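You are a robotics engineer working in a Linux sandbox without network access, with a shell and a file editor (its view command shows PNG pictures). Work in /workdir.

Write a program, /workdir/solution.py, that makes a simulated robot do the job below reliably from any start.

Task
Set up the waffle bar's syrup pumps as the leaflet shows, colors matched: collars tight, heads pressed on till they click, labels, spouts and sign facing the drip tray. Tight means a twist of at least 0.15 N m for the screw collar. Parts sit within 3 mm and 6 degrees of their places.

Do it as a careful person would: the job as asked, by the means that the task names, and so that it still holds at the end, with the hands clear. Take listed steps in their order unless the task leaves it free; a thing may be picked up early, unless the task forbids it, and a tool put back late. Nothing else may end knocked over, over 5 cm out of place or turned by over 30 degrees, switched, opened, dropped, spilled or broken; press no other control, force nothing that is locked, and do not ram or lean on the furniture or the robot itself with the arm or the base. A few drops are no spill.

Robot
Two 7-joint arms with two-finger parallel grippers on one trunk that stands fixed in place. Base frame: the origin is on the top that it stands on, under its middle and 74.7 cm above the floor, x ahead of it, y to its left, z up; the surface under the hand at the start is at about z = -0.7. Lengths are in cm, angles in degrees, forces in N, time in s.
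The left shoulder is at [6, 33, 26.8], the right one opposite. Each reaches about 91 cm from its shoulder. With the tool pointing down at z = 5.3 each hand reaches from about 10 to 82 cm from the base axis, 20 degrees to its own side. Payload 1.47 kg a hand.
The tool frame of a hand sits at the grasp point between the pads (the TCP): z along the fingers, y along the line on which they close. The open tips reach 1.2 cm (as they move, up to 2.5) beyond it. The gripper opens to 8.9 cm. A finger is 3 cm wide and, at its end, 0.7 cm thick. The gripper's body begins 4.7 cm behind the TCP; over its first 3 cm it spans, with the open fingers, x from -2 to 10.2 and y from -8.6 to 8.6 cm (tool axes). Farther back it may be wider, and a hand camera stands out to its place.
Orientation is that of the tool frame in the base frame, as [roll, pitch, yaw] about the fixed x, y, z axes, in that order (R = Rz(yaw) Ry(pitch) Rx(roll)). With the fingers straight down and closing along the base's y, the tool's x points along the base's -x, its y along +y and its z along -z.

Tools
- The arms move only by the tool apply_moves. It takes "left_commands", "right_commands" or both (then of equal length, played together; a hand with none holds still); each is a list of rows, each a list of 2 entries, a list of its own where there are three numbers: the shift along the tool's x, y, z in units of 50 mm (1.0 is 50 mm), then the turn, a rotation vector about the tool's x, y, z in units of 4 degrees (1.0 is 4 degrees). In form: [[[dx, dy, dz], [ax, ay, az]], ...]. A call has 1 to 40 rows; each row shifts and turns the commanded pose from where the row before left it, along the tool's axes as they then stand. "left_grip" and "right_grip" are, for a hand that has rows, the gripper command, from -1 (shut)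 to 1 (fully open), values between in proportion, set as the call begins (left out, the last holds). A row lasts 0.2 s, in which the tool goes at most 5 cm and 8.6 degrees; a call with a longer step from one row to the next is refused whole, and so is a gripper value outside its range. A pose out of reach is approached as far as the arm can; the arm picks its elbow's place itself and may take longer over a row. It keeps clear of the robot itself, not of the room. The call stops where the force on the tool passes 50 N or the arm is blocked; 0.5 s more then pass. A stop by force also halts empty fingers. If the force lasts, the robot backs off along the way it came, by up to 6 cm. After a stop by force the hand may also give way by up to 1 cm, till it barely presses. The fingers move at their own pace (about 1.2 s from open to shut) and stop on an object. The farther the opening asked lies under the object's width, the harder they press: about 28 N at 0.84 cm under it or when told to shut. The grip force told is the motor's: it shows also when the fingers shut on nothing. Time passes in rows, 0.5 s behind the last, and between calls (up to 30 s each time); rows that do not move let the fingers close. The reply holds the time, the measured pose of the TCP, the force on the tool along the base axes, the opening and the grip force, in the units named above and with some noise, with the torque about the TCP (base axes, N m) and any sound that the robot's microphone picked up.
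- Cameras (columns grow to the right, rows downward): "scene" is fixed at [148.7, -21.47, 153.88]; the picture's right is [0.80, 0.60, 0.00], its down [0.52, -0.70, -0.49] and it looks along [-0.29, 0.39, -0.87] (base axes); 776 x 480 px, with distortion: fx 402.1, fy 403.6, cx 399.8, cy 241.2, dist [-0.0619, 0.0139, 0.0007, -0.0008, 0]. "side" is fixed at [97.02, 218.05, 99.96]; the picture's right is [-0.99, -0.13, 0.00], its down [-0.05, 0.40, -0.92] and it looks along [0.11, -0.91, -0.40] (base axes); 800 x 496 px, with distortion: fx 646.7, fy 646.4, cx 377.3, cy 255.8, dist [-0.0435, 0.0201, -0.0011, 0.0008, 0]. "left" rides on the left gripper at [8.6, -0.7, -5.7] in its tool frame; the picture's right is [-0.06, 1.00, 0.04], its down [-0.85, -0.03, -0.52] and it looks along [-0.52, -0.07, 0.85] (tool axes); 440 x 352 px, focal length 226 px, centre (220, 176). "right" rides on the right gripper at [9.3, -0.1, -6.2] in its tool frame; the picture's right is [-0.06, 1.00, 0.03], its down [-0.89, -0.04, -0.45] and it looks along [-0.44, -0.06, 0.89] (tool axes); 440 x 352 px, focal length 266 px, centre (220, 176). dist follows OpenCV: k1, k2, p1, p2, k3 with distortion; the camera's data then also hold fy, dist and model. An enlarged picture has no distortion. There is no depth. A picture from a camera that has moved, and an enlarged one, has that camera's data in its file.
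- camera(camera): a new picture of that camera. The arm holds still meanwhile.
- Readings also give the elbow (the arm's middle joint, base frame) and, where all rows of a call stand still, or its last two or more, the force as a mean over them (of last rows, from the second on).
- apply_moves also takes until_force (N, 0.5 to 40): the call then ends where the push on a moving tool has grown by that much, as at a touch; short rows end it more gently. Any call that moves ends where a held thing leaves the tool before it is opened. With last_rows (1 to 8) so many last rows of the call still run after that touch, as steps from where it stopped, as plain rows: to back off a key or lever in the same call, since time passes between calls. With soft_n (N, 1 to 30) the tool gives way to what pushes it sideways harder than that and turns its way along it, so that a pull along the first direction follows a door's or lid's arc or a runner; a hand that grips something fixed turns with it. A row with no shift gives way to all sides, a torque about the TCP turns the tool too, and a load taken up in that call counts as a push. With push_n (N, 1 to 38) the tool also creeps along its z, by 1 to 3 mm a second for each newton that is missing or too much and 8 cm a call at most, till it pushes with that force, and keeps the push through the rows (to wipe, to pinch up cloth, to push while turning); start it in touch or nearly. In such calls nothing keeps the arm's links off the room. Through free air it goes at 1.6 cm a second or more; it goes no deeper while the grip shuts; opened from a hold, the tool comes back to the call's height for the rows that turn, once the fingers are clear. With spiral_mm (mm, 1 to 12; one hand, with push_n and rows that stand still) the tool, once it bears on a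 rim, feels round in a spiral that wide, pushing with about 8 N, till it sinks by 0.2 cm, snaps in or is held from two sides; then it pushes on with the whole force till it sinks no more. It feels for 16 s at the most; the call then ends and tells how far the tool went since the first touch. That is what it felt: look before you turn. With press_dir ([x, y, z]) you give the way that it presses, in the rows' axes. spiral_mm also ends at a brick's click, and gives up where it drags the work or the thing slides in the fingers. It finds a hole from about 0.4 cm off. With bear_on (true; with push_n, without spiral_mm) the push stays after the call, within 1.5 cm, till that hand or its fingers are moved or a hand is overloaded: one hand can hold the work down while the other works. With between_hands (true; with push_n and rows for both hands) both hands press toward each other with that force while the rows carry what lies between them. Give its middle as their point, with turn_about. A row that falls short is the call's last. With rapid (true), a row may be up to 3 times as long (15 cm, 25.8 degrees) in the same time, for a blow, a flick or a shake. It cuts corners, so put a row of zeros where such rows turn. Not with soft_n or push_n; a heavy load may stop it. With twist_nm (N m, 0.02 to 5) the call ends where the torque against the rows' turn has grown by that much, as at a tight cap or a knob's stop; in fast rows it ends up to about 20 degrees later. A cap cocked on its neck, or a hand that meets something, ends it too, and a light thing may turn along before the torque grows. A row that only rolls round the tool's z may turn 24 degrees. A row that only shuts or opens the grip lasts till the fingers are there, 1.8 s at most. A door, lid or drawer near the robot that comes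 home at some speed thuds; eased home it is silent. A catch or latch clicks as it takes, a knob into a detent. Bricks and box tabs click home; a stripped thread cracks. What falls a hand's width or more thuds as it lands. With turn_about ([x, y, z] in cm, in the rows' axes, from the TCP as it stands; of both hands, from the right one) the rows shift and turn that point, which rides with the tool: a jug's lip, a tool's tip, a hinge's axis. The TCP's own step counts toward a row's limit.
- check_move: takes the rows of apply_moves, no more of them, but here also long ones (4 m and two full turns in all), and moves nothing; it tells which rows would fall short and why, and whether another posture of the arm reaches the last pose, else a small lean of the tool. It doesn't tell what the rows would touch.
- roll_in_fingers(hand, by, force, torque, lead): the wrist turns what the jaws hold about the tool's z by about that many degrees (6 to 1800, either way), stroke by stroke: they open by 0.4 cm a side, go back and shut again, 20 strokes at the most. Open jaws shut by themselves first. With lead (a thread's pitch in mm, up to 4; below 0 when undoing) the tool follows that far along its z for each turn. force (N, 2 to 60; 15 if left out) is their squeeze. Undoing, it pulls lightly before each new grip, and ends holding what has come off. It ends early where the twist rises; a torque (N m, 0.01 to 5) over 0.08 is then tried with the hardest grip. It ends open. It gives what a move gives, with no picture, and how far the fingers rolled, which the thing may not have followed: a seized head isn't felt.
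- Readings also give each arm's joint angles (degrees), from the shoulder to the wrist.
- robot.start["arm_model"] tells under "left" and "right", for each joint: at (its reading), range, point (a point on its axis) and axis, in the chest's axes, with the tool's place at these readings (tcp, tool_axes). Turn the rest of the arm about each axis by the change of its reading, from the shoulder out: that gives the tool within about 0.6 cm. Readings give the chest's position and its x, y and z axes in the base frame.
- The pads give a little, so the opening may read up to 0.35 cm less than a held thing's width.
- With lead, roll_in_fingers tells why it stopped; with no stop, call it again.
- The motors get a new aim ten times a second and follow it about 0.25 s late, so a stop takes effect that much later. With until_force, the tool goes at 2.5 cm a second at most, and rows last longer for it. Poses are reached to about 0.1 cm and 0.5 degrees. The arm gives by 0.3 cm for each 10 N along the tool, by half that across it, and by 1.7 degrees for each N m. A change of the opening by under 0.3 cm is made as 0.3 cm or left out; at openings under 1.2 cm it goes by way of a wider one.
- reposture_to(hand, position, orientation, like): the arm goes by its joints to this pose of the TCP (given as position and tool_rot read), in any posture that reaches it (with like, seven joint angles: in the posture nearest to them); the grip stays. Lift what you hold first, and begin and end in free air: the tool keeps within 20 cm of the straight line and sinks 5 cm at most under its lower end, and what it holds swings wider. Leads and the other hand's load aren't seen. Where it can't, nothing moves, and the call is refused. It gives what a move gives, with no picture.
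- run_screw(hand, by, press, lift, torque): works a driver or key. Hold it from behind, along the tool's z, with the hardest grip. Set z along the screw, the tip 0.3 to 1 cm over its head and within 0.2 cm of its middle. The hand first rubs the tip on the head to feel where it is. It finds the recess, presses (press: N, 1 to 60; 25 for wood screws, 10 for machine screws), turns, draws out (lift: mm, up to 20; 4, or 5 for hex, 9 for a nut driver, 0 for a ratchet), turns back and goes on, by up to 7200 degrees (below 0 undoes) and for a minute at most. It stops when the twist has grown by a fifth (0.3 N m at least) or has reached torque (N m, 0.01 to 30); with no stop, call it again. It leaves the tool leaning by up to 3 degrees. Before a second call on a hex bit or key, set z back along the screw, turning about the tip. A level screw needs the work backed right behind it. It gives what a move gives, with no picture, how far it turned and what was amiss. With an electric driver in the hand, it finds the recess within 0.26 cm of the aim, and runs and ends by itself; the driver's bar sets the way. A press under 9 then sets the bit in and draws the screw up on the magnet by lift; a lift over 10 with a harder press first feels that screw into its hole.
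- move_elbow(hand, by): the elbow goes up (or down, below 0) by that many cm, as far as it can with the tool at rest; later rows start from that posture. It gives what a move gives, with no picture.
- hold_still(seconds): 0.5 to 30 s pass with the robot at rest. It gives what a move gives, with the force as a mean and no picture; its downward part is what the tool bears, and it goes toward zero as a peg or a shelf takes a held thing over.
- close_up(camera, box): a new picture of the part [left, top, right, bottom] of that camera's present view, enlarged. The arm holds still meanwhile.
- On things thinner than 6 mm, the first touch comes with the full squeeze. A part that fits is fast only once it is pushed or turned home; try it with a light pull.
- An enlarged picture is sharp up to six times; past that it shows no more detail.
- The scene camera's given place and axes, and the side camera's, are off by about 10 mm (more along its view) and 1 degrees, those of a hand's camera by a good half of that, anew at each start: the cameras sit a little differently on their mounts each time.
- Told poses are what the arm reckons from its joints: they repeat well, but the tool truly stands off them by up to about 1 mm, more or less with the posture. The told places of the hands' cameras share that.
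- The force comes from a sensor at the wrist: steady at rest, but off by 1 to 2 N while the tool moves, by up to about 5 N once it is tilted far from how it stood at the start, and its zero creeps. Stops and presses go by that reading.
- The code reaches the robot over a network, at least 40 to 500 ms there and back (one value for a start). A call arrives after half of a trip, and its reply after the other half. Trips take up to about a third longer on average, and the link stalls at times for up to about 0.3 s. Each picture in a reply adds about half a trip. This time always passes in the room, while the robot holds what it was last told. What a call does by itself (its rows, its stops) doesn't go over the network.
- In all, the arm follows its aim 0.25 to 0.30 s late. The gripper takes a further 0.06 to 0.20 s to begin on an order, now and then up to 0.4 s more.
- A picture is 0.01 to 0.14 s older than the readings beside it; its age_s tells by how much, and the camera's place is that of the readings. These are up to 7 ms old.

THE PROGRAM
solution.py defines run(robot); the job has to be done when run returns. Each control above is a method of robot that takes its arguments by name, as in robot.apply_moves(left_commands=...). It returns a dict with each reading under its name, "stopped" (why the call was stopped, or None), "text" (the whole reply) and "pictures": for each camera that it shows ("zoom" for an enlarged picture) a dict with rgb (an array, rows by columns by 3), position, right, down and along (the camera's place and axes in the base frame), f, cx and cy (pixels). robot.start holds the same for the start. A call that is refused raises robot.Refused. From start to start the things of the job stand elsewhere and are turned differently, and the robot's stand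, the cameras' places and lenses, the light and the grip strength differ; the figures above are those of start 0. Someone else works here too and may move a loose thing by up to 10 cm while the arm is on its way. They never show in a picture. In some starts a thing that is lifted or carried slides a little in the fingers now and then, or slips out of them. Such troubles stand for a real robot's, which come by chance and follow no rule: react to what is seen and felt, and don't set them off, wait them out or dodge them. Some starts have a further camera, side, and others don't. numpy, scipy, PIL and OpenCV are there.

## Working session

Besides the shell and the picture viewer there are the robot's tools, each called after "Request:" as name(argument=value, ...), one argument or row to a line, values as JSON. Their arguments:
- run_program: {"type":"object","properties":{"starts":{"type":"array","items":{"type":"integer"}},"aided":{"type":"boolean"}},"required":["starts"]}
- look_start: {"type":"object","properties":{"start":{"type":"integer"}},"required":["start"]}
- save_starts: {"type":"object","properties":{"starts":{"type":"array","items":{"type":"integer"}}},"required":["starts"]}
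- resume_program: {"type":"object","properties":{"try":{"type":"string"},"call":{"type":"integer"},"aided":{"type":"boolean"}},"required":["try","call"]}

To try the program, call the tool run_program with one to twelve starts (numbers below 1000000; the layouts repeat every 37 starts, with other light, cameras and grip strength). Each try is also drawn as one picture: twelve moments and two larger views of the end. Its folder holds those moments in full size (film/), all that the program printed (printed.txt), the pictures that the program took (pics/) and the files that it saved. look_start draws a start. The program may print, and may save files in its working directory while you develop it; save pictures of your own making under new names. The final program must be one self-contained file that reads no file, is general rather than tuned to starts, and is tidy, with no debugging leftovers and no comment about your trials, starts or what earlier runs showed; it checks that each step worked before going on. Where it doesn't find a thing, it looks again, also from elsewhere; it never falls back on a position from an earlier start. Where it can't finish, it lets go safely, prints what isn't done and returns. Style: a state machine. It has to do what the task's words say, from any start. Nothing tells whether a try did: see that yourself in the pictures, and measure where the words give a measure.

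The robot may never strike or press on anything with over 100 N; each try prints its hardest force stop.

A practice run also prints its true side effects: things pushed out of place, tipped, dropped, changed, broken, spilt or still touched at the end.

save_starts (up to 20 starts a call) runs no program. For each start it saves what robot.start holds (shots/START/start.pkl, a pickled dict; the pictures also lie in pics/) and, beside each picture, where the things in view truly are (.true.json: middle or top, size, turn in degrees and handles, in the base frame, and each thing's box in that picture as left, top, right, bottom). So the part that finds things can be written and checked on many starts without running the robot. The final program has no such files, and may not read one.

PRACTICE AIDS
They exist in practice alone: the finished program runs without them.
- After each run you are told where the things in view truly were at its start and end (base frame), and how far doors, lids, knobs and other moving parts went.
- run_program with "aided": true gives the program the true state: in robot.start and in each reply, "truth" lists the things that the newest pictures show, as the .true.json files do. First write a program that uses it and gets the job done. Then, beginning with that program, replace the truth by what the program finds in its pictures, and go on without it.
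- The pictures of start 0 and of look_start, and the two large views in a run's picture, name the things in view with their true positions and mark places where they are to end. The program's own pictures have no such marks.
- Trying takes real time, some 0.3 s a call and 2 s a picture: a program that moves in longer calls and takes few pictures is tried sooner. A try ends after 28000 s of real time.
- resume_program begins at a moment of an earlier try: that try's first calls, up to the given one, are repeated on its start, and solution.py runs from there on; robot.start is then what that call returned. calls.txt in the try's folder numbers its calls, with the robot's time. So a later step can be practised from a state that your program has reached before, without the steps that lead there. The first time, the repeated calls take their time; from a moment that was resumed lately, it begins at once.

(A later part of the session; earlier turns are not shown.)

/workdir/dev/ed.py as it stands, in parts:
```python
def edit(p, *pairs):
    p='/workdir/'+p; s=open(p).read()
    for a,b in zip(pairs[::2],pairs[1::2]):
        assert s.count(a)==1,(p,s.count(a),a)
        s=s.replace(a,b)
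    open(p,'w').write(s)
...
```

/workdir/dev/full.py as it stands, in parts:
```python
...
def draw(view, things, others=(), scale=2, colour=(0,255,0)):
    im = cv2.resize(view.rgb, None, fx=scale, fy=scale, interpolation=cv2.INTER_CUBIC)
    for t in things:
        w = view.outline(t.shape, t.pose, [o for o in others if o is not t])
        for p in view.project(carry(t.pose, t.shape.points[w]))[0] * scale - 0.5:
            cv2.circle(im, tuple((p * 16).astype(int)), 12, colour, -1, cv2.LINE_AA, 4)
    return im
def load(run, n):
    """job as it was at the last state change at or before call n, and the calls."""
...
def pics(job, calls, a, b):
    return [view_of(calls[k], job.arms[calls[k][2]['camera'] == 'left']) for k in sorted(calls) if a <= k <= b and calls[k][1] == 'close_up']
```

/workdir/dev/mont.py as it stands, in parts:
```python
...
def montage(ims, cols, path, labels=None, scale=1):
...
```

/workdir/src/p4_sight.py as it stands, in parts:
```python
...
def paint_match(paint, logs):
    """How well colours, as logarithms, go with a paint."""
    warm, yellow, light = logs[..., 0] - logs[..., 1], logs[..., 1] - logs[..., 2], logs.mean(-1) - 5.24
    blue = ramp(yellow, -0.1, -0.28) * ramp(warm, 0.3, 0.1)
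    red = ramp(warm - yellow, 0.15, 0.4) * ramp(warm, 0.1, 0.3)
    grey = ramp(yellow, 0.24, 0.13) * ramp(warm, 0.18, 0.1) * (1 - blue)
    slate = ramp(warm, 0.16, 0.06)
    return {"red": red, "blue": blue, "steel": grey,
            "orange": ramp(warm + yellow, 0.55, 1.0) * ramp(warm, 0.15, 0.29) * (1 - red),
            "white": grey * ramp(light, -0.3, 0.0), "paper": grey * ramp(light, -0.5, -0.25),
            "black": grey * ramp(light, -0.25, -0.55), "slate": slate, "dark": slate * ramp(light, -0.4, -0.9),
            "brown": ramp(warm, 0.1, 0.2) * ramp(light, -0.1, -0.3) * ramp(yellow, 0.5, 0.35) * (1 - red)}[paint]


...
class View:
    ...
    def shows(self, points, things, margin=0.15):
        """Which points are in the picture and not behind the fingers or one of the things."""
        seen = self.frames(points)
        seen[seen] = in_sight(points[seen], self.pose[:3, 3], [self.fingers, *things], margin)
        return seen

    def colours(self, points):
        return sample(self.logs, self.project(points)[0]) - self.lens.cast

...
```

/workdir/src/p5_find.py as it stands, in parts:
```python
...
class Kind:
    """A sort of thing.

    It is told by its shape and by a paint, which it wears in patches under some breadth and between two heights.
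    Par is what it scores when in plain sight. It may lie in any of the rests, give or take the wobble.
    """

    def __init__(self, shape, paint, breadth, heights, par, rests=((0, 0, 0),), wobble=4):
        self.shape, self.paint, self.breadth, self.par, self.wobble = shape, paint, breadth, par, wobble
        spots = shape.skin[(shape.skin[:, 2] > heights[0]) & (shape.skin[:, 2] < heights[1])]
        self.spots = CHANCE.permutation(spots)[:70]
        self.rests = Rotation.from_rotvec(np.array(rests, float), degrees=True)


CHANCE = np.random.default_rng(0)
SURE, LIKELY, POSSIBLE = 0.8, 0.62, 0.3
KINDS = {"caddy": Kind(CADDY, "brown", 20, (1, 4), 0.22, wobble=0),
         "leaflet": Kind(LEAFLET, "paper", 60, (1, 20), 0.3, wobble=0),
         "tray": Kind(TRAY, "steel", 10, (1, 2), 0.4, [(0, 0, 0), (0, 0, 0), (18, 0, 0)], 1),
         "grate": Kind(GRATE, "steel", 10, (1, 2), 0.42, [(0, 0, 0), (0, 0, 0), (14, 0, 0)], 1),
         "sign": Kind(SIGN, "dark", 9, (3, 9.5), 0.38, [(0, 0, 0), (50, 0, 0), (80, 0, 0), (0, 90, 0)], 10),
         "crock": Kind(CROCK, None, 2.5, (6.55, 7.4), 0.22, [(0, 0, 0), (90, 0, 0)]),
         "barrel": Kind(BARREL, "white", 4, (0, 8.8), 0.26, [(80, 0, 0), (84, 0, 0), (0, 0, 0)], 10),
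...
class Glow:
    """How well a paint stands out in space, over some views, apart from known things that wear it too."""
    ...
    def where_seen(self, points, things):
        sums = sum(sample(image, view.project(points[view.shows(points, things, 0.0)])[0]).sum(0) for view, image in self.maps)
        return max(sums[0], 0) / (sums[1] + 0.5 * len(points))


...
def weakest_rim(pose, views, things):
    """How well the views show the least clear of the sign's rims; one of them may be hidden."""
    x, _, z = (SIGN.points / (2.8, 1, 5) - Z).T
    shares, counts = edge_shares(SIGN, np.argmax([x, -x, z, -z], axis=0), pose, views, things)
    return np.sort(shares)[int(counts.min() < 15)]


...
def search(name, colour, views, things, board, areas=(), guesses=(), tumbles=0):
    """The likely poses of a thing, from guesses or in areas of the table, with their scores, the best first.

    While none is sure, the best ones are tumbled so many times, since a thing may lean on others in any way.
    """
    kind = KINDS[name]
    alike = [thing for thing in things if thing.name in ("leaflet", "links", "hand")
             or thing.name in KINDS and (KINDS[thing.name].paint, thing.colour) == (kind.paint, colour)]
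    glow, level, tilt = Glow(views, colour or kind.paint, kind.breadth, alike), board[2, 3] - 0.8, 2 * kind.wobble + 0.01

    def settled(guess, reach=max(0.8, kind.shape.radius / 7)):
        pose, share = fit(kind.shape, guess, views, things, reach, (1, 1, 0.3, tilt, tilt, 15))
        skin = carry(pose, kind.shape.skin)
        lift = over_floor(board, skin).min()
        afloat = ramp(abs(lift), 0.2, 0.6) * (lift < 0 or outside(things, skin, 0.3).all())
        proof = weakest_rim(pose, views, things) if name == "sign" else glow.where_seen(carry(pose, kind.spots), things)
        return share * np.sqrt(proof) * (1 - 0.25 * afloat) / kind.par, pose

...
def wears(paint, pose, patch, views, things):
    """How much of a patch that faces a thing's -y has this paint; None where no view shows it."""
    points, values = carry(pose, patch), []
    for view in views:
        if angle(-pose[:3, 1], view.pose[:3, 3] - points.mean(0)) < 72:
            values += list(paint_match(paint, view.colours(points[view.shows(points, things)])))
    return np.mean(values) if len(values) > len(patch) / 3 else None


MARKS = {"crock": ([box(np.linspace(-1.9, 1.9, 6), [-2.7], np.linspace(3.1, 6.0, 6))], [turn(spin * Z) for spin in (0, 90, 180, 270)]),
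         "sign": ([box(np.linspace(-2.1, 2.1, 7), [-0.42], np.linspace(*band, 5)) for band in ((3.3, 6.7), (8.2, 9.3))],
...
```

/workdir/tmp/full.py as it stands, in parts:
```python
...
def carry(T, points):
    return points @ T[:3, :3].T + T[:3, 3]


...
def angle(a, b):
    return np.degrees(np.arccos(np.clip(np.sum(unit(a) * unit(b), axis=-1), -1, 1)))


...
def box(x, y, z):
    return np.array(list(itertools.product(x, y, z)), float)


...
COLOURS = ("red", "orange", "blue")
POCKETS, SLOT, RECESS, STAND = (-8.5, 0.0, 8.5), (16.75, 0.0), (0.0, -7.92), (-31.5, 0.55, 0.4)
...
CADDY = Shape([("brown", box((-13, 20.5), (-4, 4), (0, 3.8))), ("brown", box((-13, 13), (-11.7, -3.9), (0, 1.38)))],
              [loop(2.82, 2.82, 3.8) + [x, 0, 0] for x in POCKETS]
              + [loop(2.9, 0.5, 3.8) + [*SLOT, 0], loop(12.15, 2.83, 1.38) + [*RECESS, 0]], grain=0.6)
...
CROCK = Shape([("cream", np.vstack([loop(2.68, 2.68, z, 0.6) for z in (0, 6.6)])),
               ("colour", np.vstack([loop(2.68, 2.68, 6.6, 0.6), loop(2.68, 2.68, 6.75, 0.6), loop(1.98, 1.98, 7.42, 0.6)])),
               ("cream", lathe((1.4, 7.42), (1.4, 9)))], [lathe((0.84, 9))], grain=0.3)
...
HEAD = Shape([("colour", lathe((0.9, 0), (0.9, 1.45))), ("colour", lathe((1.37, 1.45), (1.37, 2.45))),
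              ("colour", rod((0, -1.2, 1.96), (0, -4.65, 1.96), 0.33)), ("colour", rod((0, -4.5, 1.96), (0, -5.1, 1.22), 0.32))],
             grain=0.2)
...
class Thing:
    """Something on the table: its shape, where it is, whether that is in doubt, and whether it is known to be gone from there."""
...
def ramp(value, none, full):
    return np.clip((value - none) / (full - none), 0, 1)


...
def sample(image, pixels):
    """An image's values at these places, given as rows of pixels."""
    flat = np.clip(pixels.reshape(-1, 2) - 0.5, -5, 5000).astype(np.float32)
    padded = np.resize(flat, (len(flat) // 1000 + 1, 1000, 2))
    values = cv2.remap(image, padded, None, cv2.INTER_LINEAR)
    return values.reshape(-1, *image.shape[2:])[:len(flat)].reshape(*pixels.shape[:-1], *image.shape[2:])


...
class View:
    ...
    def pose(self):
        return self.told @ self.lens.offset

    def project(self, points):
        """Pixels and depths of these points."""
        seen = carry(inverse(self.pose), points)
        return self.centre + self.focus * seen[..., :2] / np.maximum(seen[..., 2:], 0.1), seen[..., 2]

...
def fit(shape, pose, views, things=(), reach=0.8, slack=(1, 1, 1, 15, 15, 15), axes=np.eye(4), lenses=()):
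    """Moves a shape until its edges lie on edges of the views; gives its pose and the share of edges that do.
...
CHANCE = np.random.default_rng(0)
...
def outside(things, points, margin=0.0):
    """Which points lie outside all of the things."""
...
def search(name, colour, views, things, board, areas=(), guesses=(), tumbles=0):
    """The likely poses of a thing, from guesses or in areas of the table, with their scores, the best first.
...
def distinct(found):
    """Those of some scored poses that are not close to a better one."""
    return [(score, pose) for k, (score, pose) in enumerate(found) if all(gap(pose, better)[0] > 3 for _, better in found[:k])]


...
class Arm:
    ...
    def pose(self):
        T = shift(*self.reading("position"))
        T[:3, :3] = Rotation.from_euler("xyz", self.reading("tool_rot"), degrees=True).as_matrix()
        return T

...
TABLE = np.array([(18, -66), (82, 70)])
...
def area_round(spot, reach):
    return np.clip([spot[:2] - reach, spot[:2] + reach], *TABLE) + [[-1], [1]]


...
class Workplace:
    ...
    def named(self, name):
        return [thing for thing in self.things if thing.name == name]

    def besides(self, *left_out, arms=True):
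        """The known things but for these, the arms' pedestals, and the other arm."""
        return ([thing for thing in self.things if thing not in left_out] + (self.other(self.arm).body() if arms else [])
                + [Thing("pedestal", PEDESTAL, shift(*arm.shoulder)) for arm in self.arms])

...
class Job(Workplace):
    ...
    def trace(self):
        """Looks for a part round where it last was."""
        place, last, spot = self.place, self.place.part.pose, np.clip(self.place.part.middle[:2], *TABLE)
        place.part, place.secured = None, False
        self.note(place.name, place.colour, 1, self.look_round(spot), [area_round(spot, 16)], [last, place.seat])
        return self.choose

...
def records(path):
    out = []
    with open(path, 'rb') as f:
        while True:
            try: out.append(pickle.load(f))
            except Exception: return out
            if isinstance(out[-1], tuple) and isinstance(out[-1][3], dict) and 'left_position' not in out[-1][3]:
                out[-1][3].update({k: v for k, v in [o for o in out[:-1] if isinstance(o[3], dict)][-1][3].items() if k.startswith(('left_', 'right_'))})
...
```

View /workdir/tmp/m.png

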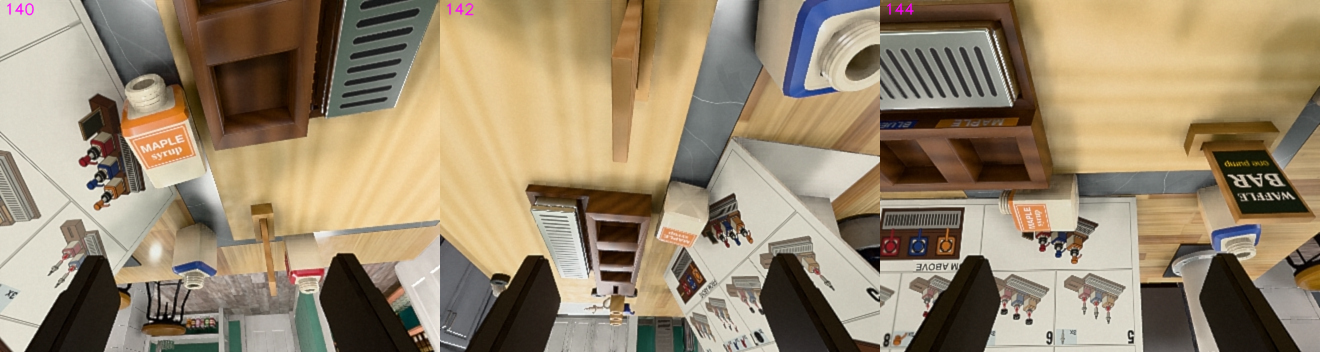

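```bash
cd /workdir && cat dev/t_sur.py; cat > dev/t_x.py <<'E'
from dev.full import *
import dev.full as F
job,calls,st=load('029_start261',144)
job.things=[t for t in job.things if (t.name,t.colour)!=('crock','orange')]
true=np.array([32.0,-3.8,2.7])
for rng,area in (((137,144),area_round(np.array([35.86,-11.24]),16)),((156,189),TABLE),((234,239),area_round(true,6)),((240,245),area_round(true,6)),((246,251),area_round(true,6)),((252,257),area_round(true+[5,5,0],6)),((337,342),area_round(true,6))):
  V=pics(job,calls,*rng)
  for mode in (0,1):
    T=[copy.copy(t) for t in job.things]
    if mode:
        for t in T:
            if t.name=='leaflet': t.name='x'
    r=distinct(search('crock','orange',V,T,job.board,[area]))[:4]
    print(rng,mode,[(round(float(s),2),round(float(np.linalg.norm(carry(p,CROCK.middle)-true)),1),round(1-outside(T,carry(p,CROCK.skin),-0.4).mean(),2)) for s,p in r])
E
OMP_NUM_THREADS=1 python -m dev.t_x | sed 's/np.float64//g'
```

```text
"""python -m dev.t_sur 'glob' [all]: redo the survey's search on recorded views, compare with the layout's truth"""
from dev.full import *
import dev.full as F
from dev.truth import things as tthings
COL={'maple':'orange','blueberry':'blue','strawberry':'red'}
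for r in sorted(glob.glob('runs/'+sys.argv[1])):
    r=r.split('/')[1]; n=[s for s in records(f'runs/{r}/states.pkl') if s['name']=='read_labels'][0]['n']
    job,calls,st=load(r,n); V=pics(job,calls,1,n)[-16:]; t0=time.process_time()
    S={}; old=F.search
    def spy_(name,colour,*a,**k):
        f=old(name,colour,*a,**k); S[name,colour]=distinct(sorted(S.get((name,colour),[])+f,key=lambda e:-e[0])); return f
    F.search=spy_
    if len(sys.argv)>2: job.next_tour=lambda: V; job.survey()
    else: job.things=job.things[:4]; job.note_lacking(V)
    F.search=old
    T=tthings(int(r.split('start')[1])%37); out=[]
    for (name,colour),f in S.items():
        ts=[t for t in T if t['name'].split()[-1]==name and (not colour or COL.get(t['name'].split()[0],t['name'].split()[0])==colour)]
        ok=[any(np.linalg.norm((carry(p,np.array(MID[name],float))-t['centre'])[:2])<2.5 for t in ts) for _,p in f]
        good=[round(float(s)*100) for (s,_),o in zip(f,ok) if o][:len(ts)]
        known=[t for t in job.things if t.name==name]
        bad=[round(float(s)*100) for (s,p),o in zip(f,ok) if not o and (len(good)<len(ts) or outside(known,sprinkle(Thing(name,KINDS[name].shape,p)),.3).mean()>.75)][:1]
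        out.append(f"{name[:3]}{(colour or '')[:1]} {'/'.join(map(str,good))}|{bad[0] if bad else ''}"+('!!!' if len(good)<len(ts) or bad and good and min(good)<=bad[0] else ''))
    print(r,' '.join(out),f'{time.process_time()-t0:.0f}s',flush=True)
(137, 144) 0 [(0.33, 10.9, (0.32)), (0.2, 22.6, (0.07)), (0.19, 8.7, (0.18)), (0.19, 12.2, (0.39))]
(137, 144) 1 [(0.31, 13.0, (0.25)), (0.29, 28.8, (0.0)), (0.24, 12.7, (0.0)), (0.23, 10.3, (0.0))]
(156, 189) 0 [(0.26, 1.7, (0.01)), (0.19, 34.9, (0.1)), (0.14, 37.2, (0.16)), (0.13, 21.4, (0.07))]
(156, 189) 1 [(0.55, 0.2, (0.0)), (0.42, 14.3, (0.71)), (0.27, 16.8, (0.41)), (0.21, 13.2, (0.71))]
(234, 239) 0 [(0.63, 8.7, (0.23)), (0.36, 6.8, (0.08)), (0.24, 8.9, (0.12)), (0.24, 4.6, (0.36))]
(234, 239) 1 [(0.44, 7.0, (0.4)), (0.41, 0.2, (0.0)), (0.39, 8.1, (0.13)), (0.27, 1.8, (0.01))]
(240, 245) 0 [(0.6, 0.7, (0.07)), (0.5, 4.4, (0.0)), (0.5, 0.7, (0.02)), (0.31, 8.8, (0.0))]
(240, 245) 1 [(1.04, 0.1, (0.0)), (0.67, 4.3, (0.0)), (0.64, 6.7, (0.51)), (0.53, 0.5, (0.07))]
(246, 251) 0 [(0.59, 11.1, (0.23)), (0.38, 1.0, (0.07)), (0.33, 6.7, (0.07)), (0.3, 4.5, (0.33))]
(246, 251) 1 [(0.48, 11.5, (0.22)), (0.31, 4.6, (0.34)), (0.3, 6.9, (0.07)), (0.28, 0.4, (0.03))]
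(252, 257) 0 [(0.73, 1.0, (0.07)), (0.46, 4.3, (0.0)), (0.34, 3.5, (0.04)), (0.29, 5.5, (0.06))]
(252, 257) 1 [(0.94, 0.1, (0.0)), (0.63, 0.6, (0.05)), (0.62, 4.2, (0.0)), (0.52, 6.9, (0.52))]
(337, 342) 0 [(0.32, 1.3, (0.01)), (0.23, 7.6, (0.4)), (0.23, 7.7, (0.0)), (0.19, 7.6, (0.01))]
(337, 342) 1 [(0.35, 1.1, (0.04)), (0.33, 4.6, (0.36)), (0.32, 0.2, (0.0)), (0.25, 7.0, (0.03))]
```

```bash
cd /workdir && python - <<'E'
from dev.ed import *
edit('src/p5_find.py',
'''    alike = [thing for thing in things if thing.name in ("leaflet", "links", "hand")
             or''','''    leaflets = [thing for thing in things if thing.name == "leaflet"]
    alike = [thing for thing in things if thing.name in ("links", "hand") or thing in leaflets and not colour
             or''',
'''        proof = weakest_rim''','''        sunk = ramp(outside(things if angle(pose[:3, 2], Z) > 30 else leaflets, skin[::5], -0.4).mean(), 0.95, 0.8)
        proof = weakest_rim''',
'''(1 - 0.25 * afloat) / kind.par''','''(1 - 0.25 * afloat) * (1 - 0.5 * sunk) / kind.par''')
E
cat > dev/t_x.py <<'E'
from dev.full import *
job,calls,st=load('029_start261',349); P=job.place.part.pose
job,calls,st=load('029_start261',144)
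job.things=T=[t for t in job.things if (t.name,t.colour)!=('crock','orange')]
true=np.array([32.0,-3.8,2.7]); ims=[]
for rng,area in (((137,144),area_round(np.array([35.86,-11.24]),16)),((156,189),TABLE),((234,239),area_round(true,6)),((246,251),area_round(true,6)),((337,342),area_round(true,6))):
    V=pics(job,calls,*rng)
    r=distinct(search('crock','orange',V,T,job.board,[area]))[:4]
    g=Glow(V,'orange',2.5,[])
    print(rng,[(round(float(s),2),round(float(np.linalg.norm(carry(p,CROCK.middle)-true)),1)) for s,p in r],'true',round(search('crock','orange',V,T,job.board,(),[P])[0][0],2),'share',round(fit(CROCK,P,V,T,.5)[1],2),'proof',round(g.where_seen(carry(P,KINDS['crock'].spots),T),2),g(carry(P,KINDS['crock'].spots)[None]).round(2))
    if len(V)==3 and len(ims)<12:
        ims+=[draw(v,[Thing('',CROCK,P)],T) for v in V]+[cv2.resize(np.uint8(np.clip(m[...,[0,0,0]]*255,0,255)),None,fx=2,fy=2) for _,m in g.maps]
montage(ims,3,'tmp/m.png',None,0.5)
E
OMP_NUM_THREADS=1 python -m dev.t_x | sed 's/np.float64//g'
```

```text
(137, 144) [(0.19, 10.3), (0.19, 10.6), (0.17, 19.1), (0.13, 11.0)] true 0.6 share 0.47 proof 0.08 [0.07]
(156, 189) [(0.21, 14.3), (0.19, 8.3), (0.18, 33.2), (0.17, 21.3)] true 0.72 share 0.46 proof 0.11 [0.11]
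(234, 239) [(0.59, 10.4), (0.41, 0.2), (0.32, 7.0), (0.3, 8.5)] true 0.58 share 0.43 proof 0.09 [0.07]
(246, 251) [(0.36, 1.4), (0.31, 4.8), (0.24, 5.8), (0.16, 4.6)] true 0.44 share 0.4 proof 0.08 [0.07]
(337, 342) [(0.33, 1.4), (0.27, 5.0), (0.24, 7.3), (0.15, 3.3)] true 0.47 share 0.42 proof 0.06 [0.05]
```

View /workdir/tmp/m.png

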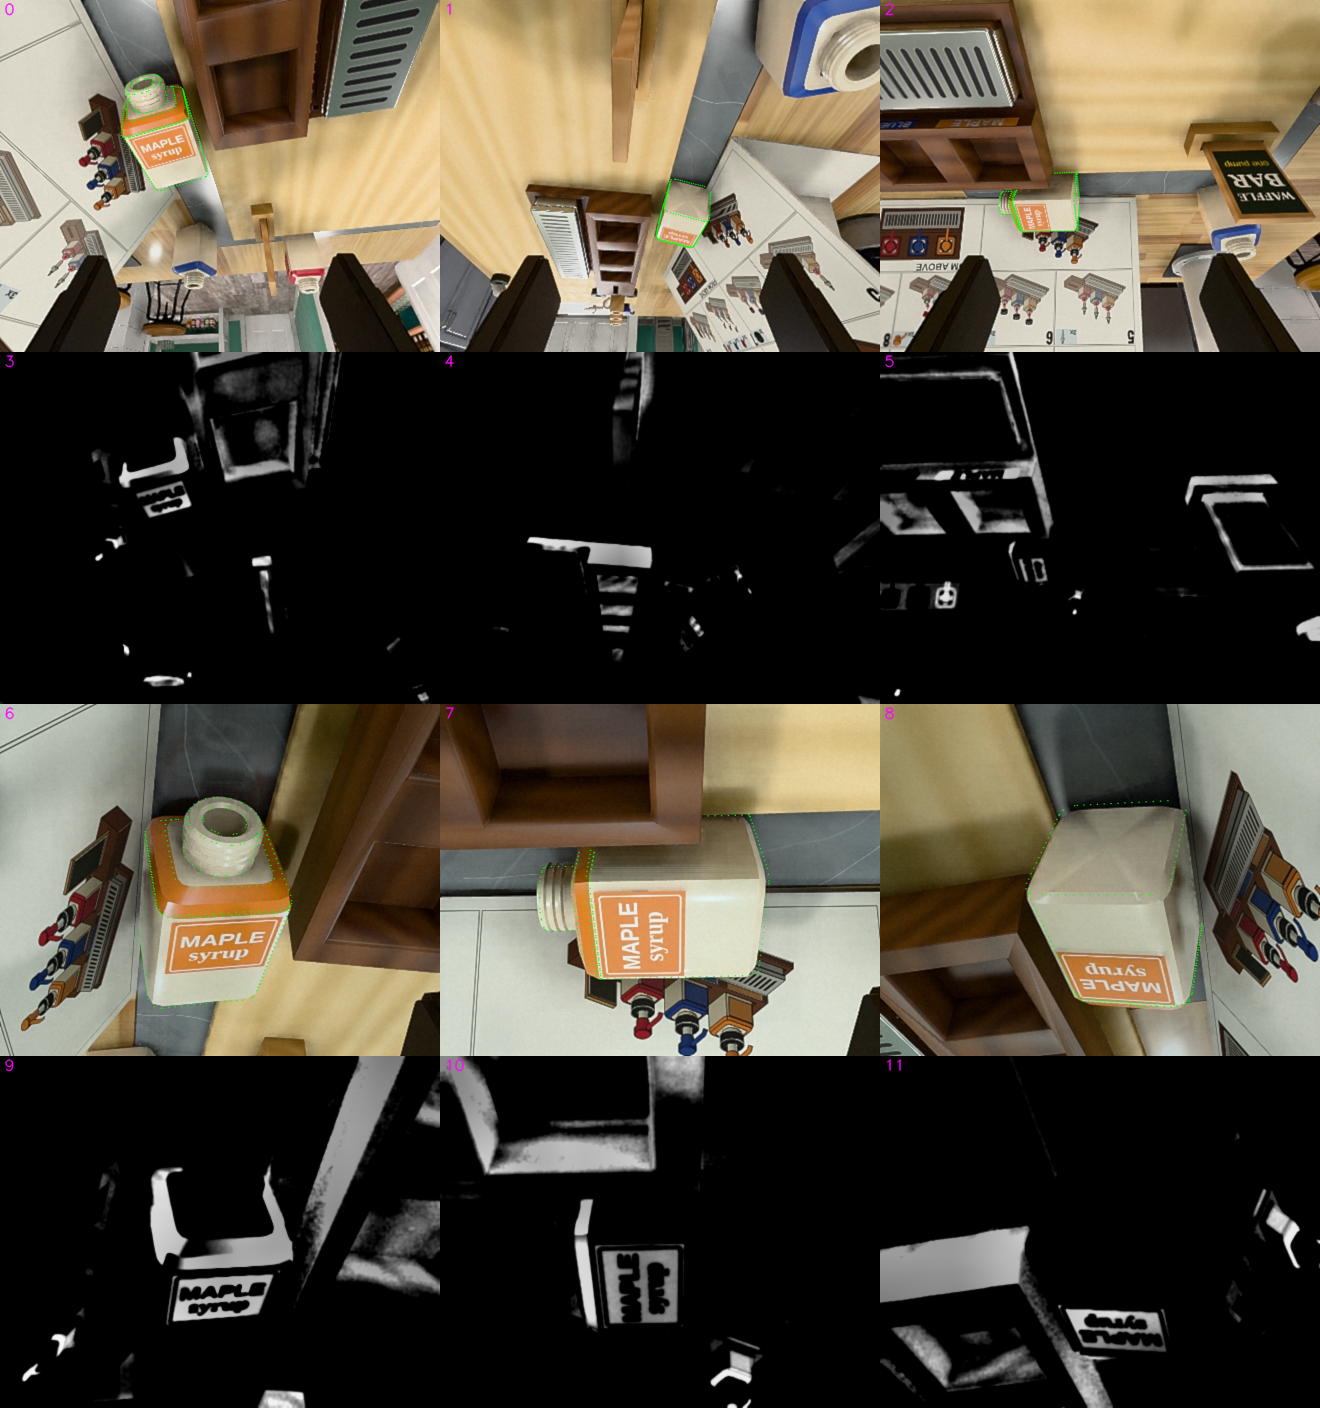

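```bash
cd /workdir && python - <<'E'
from dev.ed import *
edit('src/p4_sight.py',
'''            "white": grey''','''            "cream": ramp(yellow, 0.3, 0.18) * ramp(warm, 0.18, 0.1) * ramp(light, -0.8, -0.5) * (1 - blue),
            "white": grey''')
E
cat > dev/t_x.py <<'E'
from dev.full import *
body=CHANCE.permutation(CROCK.skin[CROCK.skin[:,2]<6.3])[:30]
def raw(V,P,T):
    p=carry(P,body); v=np.concatenate([paint_match('cream',w.colours(p[w.shows(p,T)])) for w in V]); return round(float(v.mean()),2)
job,calls,st=load('029_start261',349); P=job.place.part.pose
job,calls,st=load('029_start261',144)
T=[t for t in job.things if (t.name,t.colour)!=('crock','orange')]
for rng in ((137,144),(156,189),(234,239),(246,251),(337,342)):
    V=pics(job,calls,*rng); g=Glow(V,'cream',40,[])
    print(rng,raw(V,P,T),g(carry(P,body)[None]).round(2))
for r in sorted(glob.glob('runs/02[89]*')):
    r=r.split('/')[1]; S=records(f'runs/{r}/states.pkl'); n=[s for s in S if s['name']=='read_labels'][0]['n']
    job,calls,st=load(r,n); V=pics(job,calls,1,n)[-16:]; g=Glow(V,'cream',40,[])
    print(r[-3:],[(raw(V,t.pose,job.besides(t)),round(float(g(carry(t.pose,body)[None])[0]),2)) for t in job.named('crock')],end=' ')
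    for l in [l for l in open(f'runs/{r}/trace.txt') if '== plan [' in l and 'crock' in l][:3]:
        job,calls,st=load(r,int(l.split()[0])); t=job.place.part
        print(round(float(Glow(job.views,'cream',40,[])(carry(t.pose,body)[None])[0]),2),end=' ')
    print()
E
OMP_NUM_THREADS=1 python -m dev.t_x | sed 's/np.float64//g'
```

```text
(137, 144) 0.45 [0.02]
(156, 189) 0.48 [0.14]
(234, 239) 0.51 [0.05]
(246, 251) 0.54 [0.06]
(337, 342) 0.46 [0.01]
235 [(0.39, 0.02), (0.5, 0.14), (0.65, 0.19)] 0.01 0.0 0.04 
239 [(0.34, 0.0), (0.7, 0.24), (0.67, 0.18)] 0.24 0.2 0.06 
241 [(0.38, 0.0), (0.33, 0.0), (0.66, 0.12)] 0.02 0.15 0.19 
246 [(0.44, 0.1), (0.13, 0.0), (0.52, 0.04)] 0.02 0.06 0.0 
248 [(0.24, 0.0), (0.33, 0.0), (0.6, 0.17)] 0.08 0.24 0.05 
251 [(0.27, 0.0), (0.26, 0.0), (0.68, 0.21)] 0.05 0.06 0.12 
252 [(0.52, 0.13), (0.5, 0.15), (0.74, 0.19)] 0.14 0.19 0.11 
253 [(0.23, 0.0), (0.23, 0.0), (0.49, 0.07)] 0.0 0.11 0.05 
254 [(0.25, 0.0), (0.34, 0.03), (0.53, 0.11)] 0.08 0.13 0.06 
255 [(0.3, 0.0), (0.23, 0.0), (0.46, 0.08)] 0.0 0.0 0.01 
257 [(0.43, 0.06), (0.43, 0.07), (0.59, 0.19)] 0.06 0.1 0.19 
258 [(0.5, 0.13), (0.52, 0.19), (0.65, 0.14)] 0.11 0.17 0.09 
259 [(0.47, 0.04), (0.45, 0.02), (0.66, 0.14)] 0.11 0.16 0.13 
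260 [(0.38, 0.0), (0.5, 0.15), (0.68, 0.14)] 0.15 0.17 0.13 
261 [(0.57, 0.07), (0.53, 0.16), (0.79, 0.3)] 0.11 0.03 0.08 
262 [(0.29, 0.0), (0.45, 0.14), (0.42, 0.07)] 0.0 0.01 0.02 
263 [(0.44, 0.13), (0.69, 0.19), (0.63, 0.28)] 0.18 0.06 0.04 
264 [(0.51, 0.12), (0.31, 0.0), (0.62, 0.12)] 0.0 0.06 0.08 
265 [(0.38, 0.0), (0.43, 0.1), (0.69, 0.2)] 0.09 0.15 0.06 
266 [(0.27, 0.0), (0.23, 0.0), (0.49, 0.03)] 0.0 0.01 0.03 
267 [(0.24, 0.0), (0.41, 0.06), (0.55, 0.09)] 0.01 0.06 0.04 
268 [(0.39, 0.0), (0.44, 0.02), (0.75, 0.28)] 0.05 0.06 0.12 
269 [(0.38, 0.03), (0.39, 0.06), (0.59, 0.15)] 0.03 0.1 0.1 
278 [(0.48, 0.1), (0.38, 0.03), (0.74, 0.23)] 0.03 0.22 0.18 
```

```bash
cd /workdir && python - <<'E'
from dev.ed import *
edit('src/p4_sight.py',
'''            "cream": ramp(yellow, 0.3, 0.18) * ramp(warm, 0.18, 0.1) * ramp(light, -0.8, -0.5) * (1 - blue),
''','')
E
cat > dev/t_x.py <<'E'
from dev.full import *
K=KINDS['crock']
def stats(V,P,T,pts,shape):
    c=np.vstack([w.colours(carry(P,pts)[w.shows(carry(P,pts),T+[Thing('',shape,P)],-0.03)]) for w in V])
    m=paint_match('orange',c); l=c.mean(1)-5.24; s=c[:,0]-c[:,2]
    return f'm{m.mean():.2f} L{np.percentile(l[m>.3],[10,50,90]).round(2) if (m>.3).any() else ""} S{np.percentile(s[m>.3],[10,50,90]).round(2) if (m>.3).any() else ""}'
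for r in sorted(glob.glob('runs/029*')):
    r=r.split('/')[1]; S=records(f'runs/{r}/states.pkl'); n=[s for s in S if s['name']=='read_labels'][0]['n']
    job,calls,st=load(r,n); V=pics(job,calls,1,n)[-16:]
    t=[t for t in job.named('crock') if t.colour=='orange'][0]; h=[t for t in job.named('head') if t.colour=='orange'][0]
    print(r[-3:],stats(V,t.pose,job.besides(t),K.spots,CROCK),'|',stats(V,h.pose,job.besides(h),KINDS['head'].spots,HEAD),'|',stats(V,job.caddy.pose,job.besides(job.caddy),CADDY.skin,CADDY))
E
OMP_NUM_THREADS=1 python -m dev.t_x | sed 's/np.float64//g'
```

```text
259 m0.56 L[-0.51 -0.28 -0.11] S[0.8  0.98 1.36] | m0.66 L[-0.57 -0.19 -0.11] S[0.74 0.88 1.24] | m0.14 L[-1.41 -1.07 -0.75] S[0.72 0.84 1.12]
260 m0.69 L[-0.43 -0.34 -0.2 ] S[0.78 0.98 1.19] | m0.74 L[-0.81 -0.43 -0.23] S[0.82 1.12 1.63] | m0.13 L[-1.54 -1.23 -0.91] S[0.71 0.82 1.06]
261 m0.57 L[-0.45 -0.31 -0.19] S[0.72 0.91 1.21] | m0.70 L[-0.6  -0.28 -0.14] S[0.77 0.99 1.26] | m0.17 L[-1.51 -1.2  -0.86] S[0.71 0.82 1.07]
262 m0.61 L[-0.4  -0.28 -0.1 ] S[0.74 0.98 1.31] | m0.65 L[-0.68 -0.34 -0.18] S[0.74 0.92 1.4 ] | m0.15 L[-1.56 -1.21 -0.85] S[0.71 0.84 1.14]
263 m0.72 L[-0.5  -0.37 -0.19] S[0.84 1.08 1.44] | m0.75 L[-0.7  -0.38 -0.16] S[0.78 1.   1.59] | m0.24 L[-1.42 -1.   -0.67] S[0.71 0.84 1.18]
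264 m0.60 L[-0.49 -0.24 -0.12] S[0.79 1.05 1.46] | m0.70 L[-0.63 -0.29 -0.19] S[0.75 0.94 1.22] | m0.12 L[-1.53 -1.2  -0.87] S[0.71 0.83 1.01]
265 m0.64 L[-0.37 -0.27 -0.12] S[0.77 0.95 1.25] | m0.79 L[-0.52 -0.24 -0.14] S[0.89 1.02 1.33] | m0.22 L[-1.43 -1.04 -0.72] S[0.71 0.82 1.07]
266 m0.62 L[-0.44 -0.27 -0.13] S[0.73 0.94 1.31] | m0.45 L[-0.61 -0.23 -0.12] S[0.76 0.86 1.39] | m0.21 L[-1.44 -1.05 -0.71] S[0.71 0.83 1.15]
267 m0.68 L[-0.51 -0.21 -0.12] S[0.73 0.96 1.3 ] | m0.75 L[-0.61 -0.25 -0.12] S[0.79 1.01 1.38] | m0.22 L[-1.48 -1.03 -0.69] S[0.71 0.82 1.27]
268 m0.66 L[-0.58 -0.39 -0.19] S[0.87 1.24 1.88] | m0.71 L[-0.77 -0.42 -0.22] S[0.91 1.19 1.65] | m0.22 L[-1.4  -1.05 -0.72] S[0.72 0.84 1.11]
269 m0.59 L[-0.56 -0.29 -0.15] S[0.77 0.98 1.56] | m0.43 L[-0.73 -0.26 -0.18] S[0.75 0.86 1.44] | m0.12 L[-1.48 -1.17 -0.86] S[0.71 0.84 1.05]
278 m0.47 L[-0.5  -0.29 -0.15] S[0.73 0.9  1.22] | m0.46 L[-0.77 -0.31 -0.23] S[0.74 0.88 1.39] | m0.15 L[-1.49 -1.15 -0.85] S[0.71 0.87 1.12]
```

```bash
cd /workdir && cat > dev/t_x.py <<'E'
from dev.full import *
out=[]
for r in sorted(glob.glob('runs/02[789]*')):
    r=r.split('/')[1]; S=records(f'runs/{r}/states.pkl'); i=[k for k,s in enumerate(S) if s['name']=='read_labels'][0]
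    job,calls,st=load(r,S[i]['n']); V=pics(job,calls,S[i]['n']+1,S[i+1]['n'])[:1]; caddy=job.caddy
    patches = [box(x + np.linspace(-3.1, 3.1, 20), [-4.02], np.linspace(2.8, 3.6, 4)) for x in POCKETS]
    shares = [{colour: wears(colour, caddy.pose, patch, V, job.besides(caddy)) or 0 for colour in COLOURS} for patch in patches]
    *_, (second, _), (first, order) = sorted((sum(share[colour] for share, colour in zip(shares, order)), order) for order in itertools.permutations(COLOURS))
    out.append(f"{''.join(c[0] for c in order)}{first-second:.2f}/{shares[order.index('orange')]['orange']:.2f}")
print(*out)
E
OMP_NUM_THREADS=1 python -m dev.t_x; python - <<'E'
from dev.ed import *
edit('src/p4_sight.py','ramp(warm, 0.15, 0.29) * (1 - red),','ramp(warm, 0.15, 0.29) * ramp(light, -1.0, -0.6) * (1 - red),')
edit('src/p5_find.py','''        proof = weakest_rim(pose, views, things) if name == "sign" else glow.where_seen(carry(pose, kind.spots), things)
''','''        screens = things + [Thing(name, kind.shape, pose)] * (name == "crock")
        proof = weakest_rim(pose, views, things) if name == "sign" else glow.where_seen(carry(pose, kind.spots), screens)
''','view.shows(points, things, 0.0)])[0]).sum(0)','view.shows(points, things, -0.02)])[0]).sum(0)')
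E
OMP_NUM_THREADS=1 python -m dev.t_x
cat > dev/t_y.py <<'E'
from dev.full import *
job,calls,st=load('029_start261',349); P=job.place.part.pose
job,calls,st=load('029_start261',144)
job.things=T=[t for t in job.things if (t.name,t.colour)!=('crock','orange')]
true=np.array([32.0,-3.8,2.7]); ims=[]
for rng,area in (((137,144),area_round(np.array([35.86,-11.24]),16)),((156,189),TABLE),((234,239),area_round(true,6)),((246,251),area_round(true,6)),((337,342),area_round(true,6))):
    V=pics(job,calls,*rng); o=[]
    for k in range(3):
        r=distinct(search('crock','orange',V,T,job.board,[area]))[:2]
        o.append([(round(float(s),2),round(float(np.linalg.norm(carry(p,CROCK.middle)-true)),1)) for s,p in r])
    print(rng,*o,'true',round(search('crock','orange',V,T,job.board,(),[P])[0][0],2))
E
OMP_NUM_THREADS=1 python -m dev.t_y
```

```text
obr0.82/0.42 obr0.96/0.50 obr0.92/0.48 obr1.07/0.64 obr1.08/0.52 obr1.34/0.49 obr1.42/0.72 obr0.98/0.46 obr0.82/0.44 obr1.27/0.46 obr1.12/0.51 obr0.95/0.47 obr1.03/0.45 obr1.07/0.50 obr1.07/0.47 obr1.33/0.54 obr0.48/0.36 obr1.23/0.56 obr0.90/0.47 obr0.89/0.47 obr0.96/0.52 obr0.86/0.47 obr1.01/0.58 obr1.06/0.49 obr0.89/0.45 obr1.01/0.50 obr1.04/0.45 obr0.73/0.49 obr1.31/0.50 obr1.08/0.48 obr1.06/0.50 obr0.91/0.57 obr1.06/0.58 obr1.25/0.48 obr0.80/0.42 obr1.06/0.50
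obr0.59/0.19 obr0.59/0.13 obr0.64/0.20 obr0.55/0.13 obr0.71/0.15 obr1.08/0.24 obr0.92/0.22 obr0.71/0.19 obr0.57/0.17 obr0.89/0.08 obr0.68/0.07 obr0.54/0.06 obr0.72/0.15 obr0.73/0.16 obr0.80/0.21 obr1.08/0.28 obr0.22/0.10 obr0.93/0.26 obr0.56/0.13 obr0.59/0.17 obr0.68/0.24 obr0.58/0.19 obr0.57/0.14 obr0.69/0.12 obr0.65/0.16 obr0.63/0.12 obr0.72/0.14 obr0.44/0.20 obr1.05/0.25 obr0.88/0.29 obr0.74/0.18 obr0.69/0.35 obr0.72/0.24 obr0.90/0.13 obr0.50/0.12 obr0.83/0.26
(137, 144) [(0.28, 1.2), (0.17, 2.0)] [(0.16, 2.0), (0.1, 22.5)] [(0.33, 0.4), (0.16, 2.4)] true 0.58
(156, 189) [(0.17, 1.9), (0.16, 0.0)] [(0.22, 4.4), (0.2, 1.8)] [(0.18, 2.1), (0.13, 2.8)] true 0.51
(234, 239) [(0.38, 0.3), (0.18, 3.6)] [(0.38, 0.2), (0.12, 5.6)] [(0.25, 3.4), (0.17, 1.8)] true 0.55
(246, 251) [(0.19, 4.1), (0.13, 2.8)] [(0.17, 3.2), (0.13, 1.0)] [(0.21, 3.2), (0.16, 2.1)] true 0.48
(337, 342) [(0.2, 3.4), (0.17, 6.4)] [(0.34, 0.2), (0.17, 0.9)] [(0.19, 6.2), (0.18, 3.5)] true 0.41
```

```bash
cd /workdir && python - <<'E'
from dev.ed import *
edit('src/p5_find.py','2.5, (6.55, 7.4), 0.22,','2.5, (6.62, 7.4), 0.33,')
E
cat >> dev/t_y.py <<'E'
    g=Glow(V,'orange',2.5,[]); sp=carry(P,KINDS['crock'].spots); S=T+[Thing('',CROCK,P)]
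    if len(V)==3: print(len(sp),[(int(v.shows(sp,S,-.02).sum()),sample(m,v.project(sp[v.shows(sp,S,-.02)])[0]).sum(0).round(1)) for v,m in g.maps],outside(T,carry(P,CROCK.skin)[::5],-.4).mean())
E
OMP_NUM_THREADS=1 python -m dev.t_y
```

```text
(137, 144) [(0.33, 28.8), (0.25, 1.4)] [(0.35, 28.9), (0.23, 2.0)] [(0.18, 2.2), (0.13, 26.6)] true 0.6
70 [(50, array([17.7, 50. ], dtype=float32)), (4, array([-0.,  4.], dtype=float32)), (23, array([ 4.7, 23. ], dtype=float32))] 1.0
(156, 189) [(0.43, 0.3), (0.16, 4.7)] [(0.23, 4.9), (0.16, 3.0)] [(0.43, 0.3), (0.23, 4.9)] true 0.53
(234, 239) [(0.27, 3.4), (0.19, 4.8)] [(0.27, 3.4), (0.2, 4.7)] [(0.27, 3.4), (0.18, 4.6)] true 0.63
70 [(54, array([18.5, 54. ], dtype=float32)), (27, array([12.8, 27. ], dtype=float32)), (7, array([-0.2,  7. ], dtype=float32))] 1.0
(246, 251) [(0.54, 0.2), (0.2, 5.1)] [(0.19, 4.7), (0.18, 6.2)] [(0.54, 0.2), (0.16, 3.7)] true 0.59
70 [(32, array([13.9, 32. ], dtype=float32)), (56, array([18.8, 56. ], dtype=float32)), (7, array([-0.2,  7. ], dtype=float32))] 1.0
(337, 342) [(0.21, 5.0), (0.18, 4.1)] [(0.17, 6.2), (0.16, 5.7)] [(0.21, 5.0), (0.12, 4.0)] true 0.62
70 [(7, array([-0.2,  7. ], dtype=float32)), (55, array([18.9, 55. ], dtype=float32)), (32, array([13.6, 32. ], dtype=float32))] 1.0
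```

```bash
cd /workdir && cat > dev/t_y.py <<'E'
from dev.full import *
job,calls,st=load('029_start261',349); P=job.place.part.pose
job,calls,st=load('029_start261',144)
job.things=T=[t for t in job.things if (t.name,t.colour)!=('crock','orange')]
true=np.array([32.0,-3.8,2.7]); K=KINDS['crock']
mode=int(sys.argv[1])
if mode==1:
    K.spots=np.vstack([K.spots[:50],box(np.linspace(-1.9,1.9,5),[-2.7],np.linspace(3.1,6,4))])
    K.rests=Rotation.from_rotvec(np.array([(0,0,0),(0,0,0),(90,0,0),(-90,0,0),(0,90,0),(0,-90,0)],float),degrees=True)
for rng,area in (((137,144),area_round(np.array([35.86,-11.24]),16)),((156,189),TABLE),((234,239),area_round(true,6)),((246,251),area_round(true,6)),((337,342),area_round(true,6))):
    V=pics(job,calls,*rng); o=[]
    for k in range(5):
        r=search('crock','orange',V,T,job.board,[area],tumbles=2*(mode==2))[:1]
        o+=[(round(float(s),2),round(float(np.linalg.norm(carry(p,CROCK.middle)-true)),1)) for s,p in r]
    print(mode,rng,*o,'true',round(search('crock','orange',V,T,job.board,(),[P])[0][0],2))
E
OMP_NUM_THREADS=1 python -m dev.t_y 1 > tmp/a.txt & OMP_NUM_THREADS=1 python -m dev.t_y 2; wait; cat tmp/a.txt
```

```text
2 (137, 144) (0.58, 0.2) (0.32, 3.2) (0.58, 0.2) (0.3, 3.5) (0.2, 2.3) true 0.6
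2 (156, 189) (0.26, 3.6) (0.44, 0.3) (0.44, 0.3) (0.44, 0.3) (0.44, 0.3) true 0.53
2 (234, 239) (0.62, 0.2) (0.62, 0.2) (0.62, 0.2) (0.62, 0.2) (0.62, 0.2) true 0.63
2 (246, 251) (0.22, 5.1) (0.26, 4.8) (0.22, 5.1) (0.24, 5.0) (0.22, 3.7) true 0.59
2 (337, 342) (0.57, 0.2) (0.25, 3.4) (0.63, 0.2) (0.58, 0.2) (0.66, 0.2) true 0.62
1 (137, 144) (0.17, 2.4) (0.29, 1.2) (0.35, 0.9) (0.43, 0.5) (0.28, 0.5) true 0.48
1 (156, 189) (0.41, 0.3) (0.48, 0.3) (0.41, 0.3) (0.41, 0.3) (0.41, 0.3) true 0.41
1 (234, 239) (0.59, 0.2) (0.59, 0.2) (0.59, 0.2) (0.56, 0.2) (0.56, 0.2) true 0.56
1 (246, 251) (0.13, 1.1) (0.55, 0.2) (0.55, 0.2) (0.55, 0.2) (0.55, 0.2) true 0.55
1 (337, 342) (0.19, 5.0) (0.53, 0.2) (0.54, 0.2) (0.61, 0.2) (0.58, 0.2) true 0.54
```

```bash
cd /workdir && python - <<'E'
from dev.ed import *
edit('src/p5_find.py',
'''rests=((0, 0, 0),), wobble=4):''','''rests=((0, 0, 0),), wobble=4, label=()):''',
'''        self.spots = CHANCE.permutation(spots)[:70]''','''        self.spots = np.array([*label, *CHANCE.permutation(spots)])[:70]''',
'''    It is told by its shape and by a paint, which it wears in patches under some breadth and between two heights.
''','''    It is told by its shape and by a paint, which it wears in patches under some breadth: between two heights and on its label.
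''',
'''SURE, LIKELY, POSSIBLE = 0.8, 0.62, 0.3
''','''SURE, LIKELY, POSSIBLE = 0.8, 0.62, 0.3
LABEL = box(np.linspace(-1.9, 1.9, 6), [-2.7], np.linspace(3.1, 6.0, 6))
SIDES = [(90, 0, 0), (-90, 0, 0), (0, 90, 0), (0, -90, 0)]
''',
'''(6.62, 7.4), 0.33, [(0, 0, 0), (90, 0, 0)]),''','''(6.62, 7.4), 0.28, [(0, 0, 0)] * 3 + SIDES, label=LABEL[::2]),''',
'''([box(np.linspace(-1.9, 1.9, 6), [-2.7], np.linspace(3.1, 6.0, 6))], [turn''','''([LABEL], [turn''')
edit('src/p4_sight.py',
'''    return {"red": red, "blue": blue, "steel": grey,
            "orange": ramp(warm + yellow, 0.55, 1.0) * ramp(warm, 0.15, 0.29) * ramp(light, -1.0, -0.6) * (1 - red),
''','''    amber = ramp(warm + yellow, 0.55, 1.0) * ramp(warm, 0.15, 0.29) * (1 - red)
    return {"red": red, "blue": blue, "amber": amber, "orange": amber * ramp(light, -1.0, -0.6), "steel": grey,
''')
edit('src/p5_find.py','''    """How much of a patch that faces a thing's -y has this paint; None where no view shows it."""
    points, values = carry(pose, patch), []
''','''    """How much of a patch that faces a thing's -y has this paint, in any light; None where no view shows it."""
    paint, points, values = paint.replace("orange", "amber"), carry(pose, patch), []
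''')
E
(OMP_NUM_THREADS=1 python -m dev.t_sur '028*' > tmp/a.txt 2>&1 &  OMP_NUM_THREADS=1 python -m dev.t_sur '029*' > tmp/b.txt 2>&1; wait) & sleep 570; cat tmp/a.txt tmp/b.txt
```

```text
028_start235 gra 120|26 tra 100|55 hear 120| heao 93|42 heab 138|21 cror 119|16 croo 123|33 crob 132|26 col 110/97/83|33 bar 134/134/113|23 33s
028_start239 gra 115|25 tra 78|67 hear 138|26 heao 95|21 heab 108| cror 152|15 croo 133|16 crob 104|12 col 123/115/101|85 bar 141/124/100|21 59s
028_start241 gra 119|40 tra 103|62 hear 133|20 heao 101|21 heab 118|13 cror 133|27 croo 124|13 crob 141|17 col 127/96/78|75 bar 123/88/69|40 89s
028_start246 gra 135|41 tra 111|50 hear 130|18 heao 128|15 heab 126|28 cror 135|14 croo 129|20 crob 134|16 col 136/134/127|29 bar 149/139/112|39 35s
028_start248 gra 90|25 tra 92|66 hear 103|31 heao 101|0 heab 90| cror 121|18 croo 113|9 crob 132|25 col 100/97/88|74 bar 129/105/98|25 35s
028_start251 gra 138|34 tra 89|51 hear 137|23 heao 138| heab 129| cror 124|19 croo 124|12 crob 117|18 col 132/111/92|63 bar 137/135/113|37 35s
028_start252 gra 111|41 tra 102|56 hear 111|28 heao 103|24 heab 119|33 cror 142|28 croo 115|7 crob 116|24 col 125/118/96|44 bar 134/113/104|38 33s
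028_start253 gra 102|25 tra 91|65 hear 103|28 heao 111|23 heab 110| cror 90|22 croo 97|21 crob 126|8 col 101/80/77|79!!! bar 126/125/108|22 56s
028_start254 gra 117|27 tra 82|80 hear 132| heao 126|20 heab 115|29 cror 130|18 croo 141|14 crob 134|25 col 110/107/102|39 bar 123/108/86|34 55s
028_start255 gra 120|28 tra 88|55 hear 124|21 heao 127|34 heab 122|24 cror 130|13 croo 132|24 crob 138|20 col 113/101/92|121!!! bar 123/114/101|26 32s
028_start257 gra 122|39 tra 109|70 hear 102|25 heao 83|28 heab 130| cror 126|15 croo 122|14 crob 132|23 col 121/115/101|49 bar 117/109/102|23 36s
028_start258 gra 115|26 tra 94|59 hear 108|22 heao 108| heab 120|26 cror 142|22 croo 125| crob 122|15 col 123/115/89|49 bar 120/109/92|30 33s
029_start259 gra 110|35 tra 91|71 hear 103|0 heao 111|30 heab 100| cror 108|24 croo 110|17 crob 124|13 col 105/83/76|77!!! bar 102/79/79|38 84s
029_start260 gra 127|27 tra 94|73 hear 126|11 heao 130|26 heab 126|23 cror 148|34 croo 148|18 crob 150|16 col 139/129/116|55 bar 126/116/100|43 32s
029_start261 gra 129|41 tra 112|41 hear 138|23 heao 114|17 heab 138|35 cror 141|38 croo 133|12 crob 128|28 col 123/122/115|34 bar 132/121/81|33 34s
029_start262 gra 120|24 tra 88|41 hear 109|30 heao 106|21 heab 96|18 cror 125|24 croo 102|19 crob 115|13 col 111/101/84|107!!! bar 106/103/98|24 37s
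029_start263 gra 111|28 tra 100|59 hear 117|20 heao 120|25 heab 125|25 cror 156|28 croo 153|23 crob 161|18 col 115/105/92|52 bar 137/119/107|38 35s
029_start264 gra 133|40 tra 104|57 hear 140|28 heao 114|23 heab 140|23 cror 142|17 croo 127|12 crob 138|17 col 133/132/100|43 bar 137/131/119|37 35s
029_start265 gra 118|29 tra 91|59 hear 127|16 heao 103|19 heab 117| cror 137|19 croo 147|16 crob 124|20 col 122/113/97|55 bar 125/116/101|25 33s
029_start266 gra 109|36 tra 83|50 hear 117|18 heao 91|28 heab 116| cror 145|14 croo 120|19 crob 134|18 col 113/106/92|44 bar 125/121/119|23 32s
029_start267 gra 111|35 tra 92|68 hear 107|22 heao 104|20 heab 137| cror 121|22 croo 107|29 crob 118|15 col 115/110/108|22 bar 146/118/106|24 33s
029_start268 gra 130|43 tra 108|71 hear 116|25 heao 98|21 heab 136|30 cror 120|19 croo 141|17 crob 141|16 col 131/127/126|31 bar 142/121/111|45 34s
029_start269 gra 123|41 tra 95|51 hear 106|9 heao 84|21 heab 113|18 cror 122|15 croo 120|12 crob 144|13 col 110/101/91|57 bar 110/107/93|48 30s
029_start278 gra 129|30 tra 98|61 hear 113|16 heao 91|19 heab 132|13 cror 116|18 croo 112|13 crob 124|21 col 130/125/60|91!!! bar 130/113/73|42 82s
```

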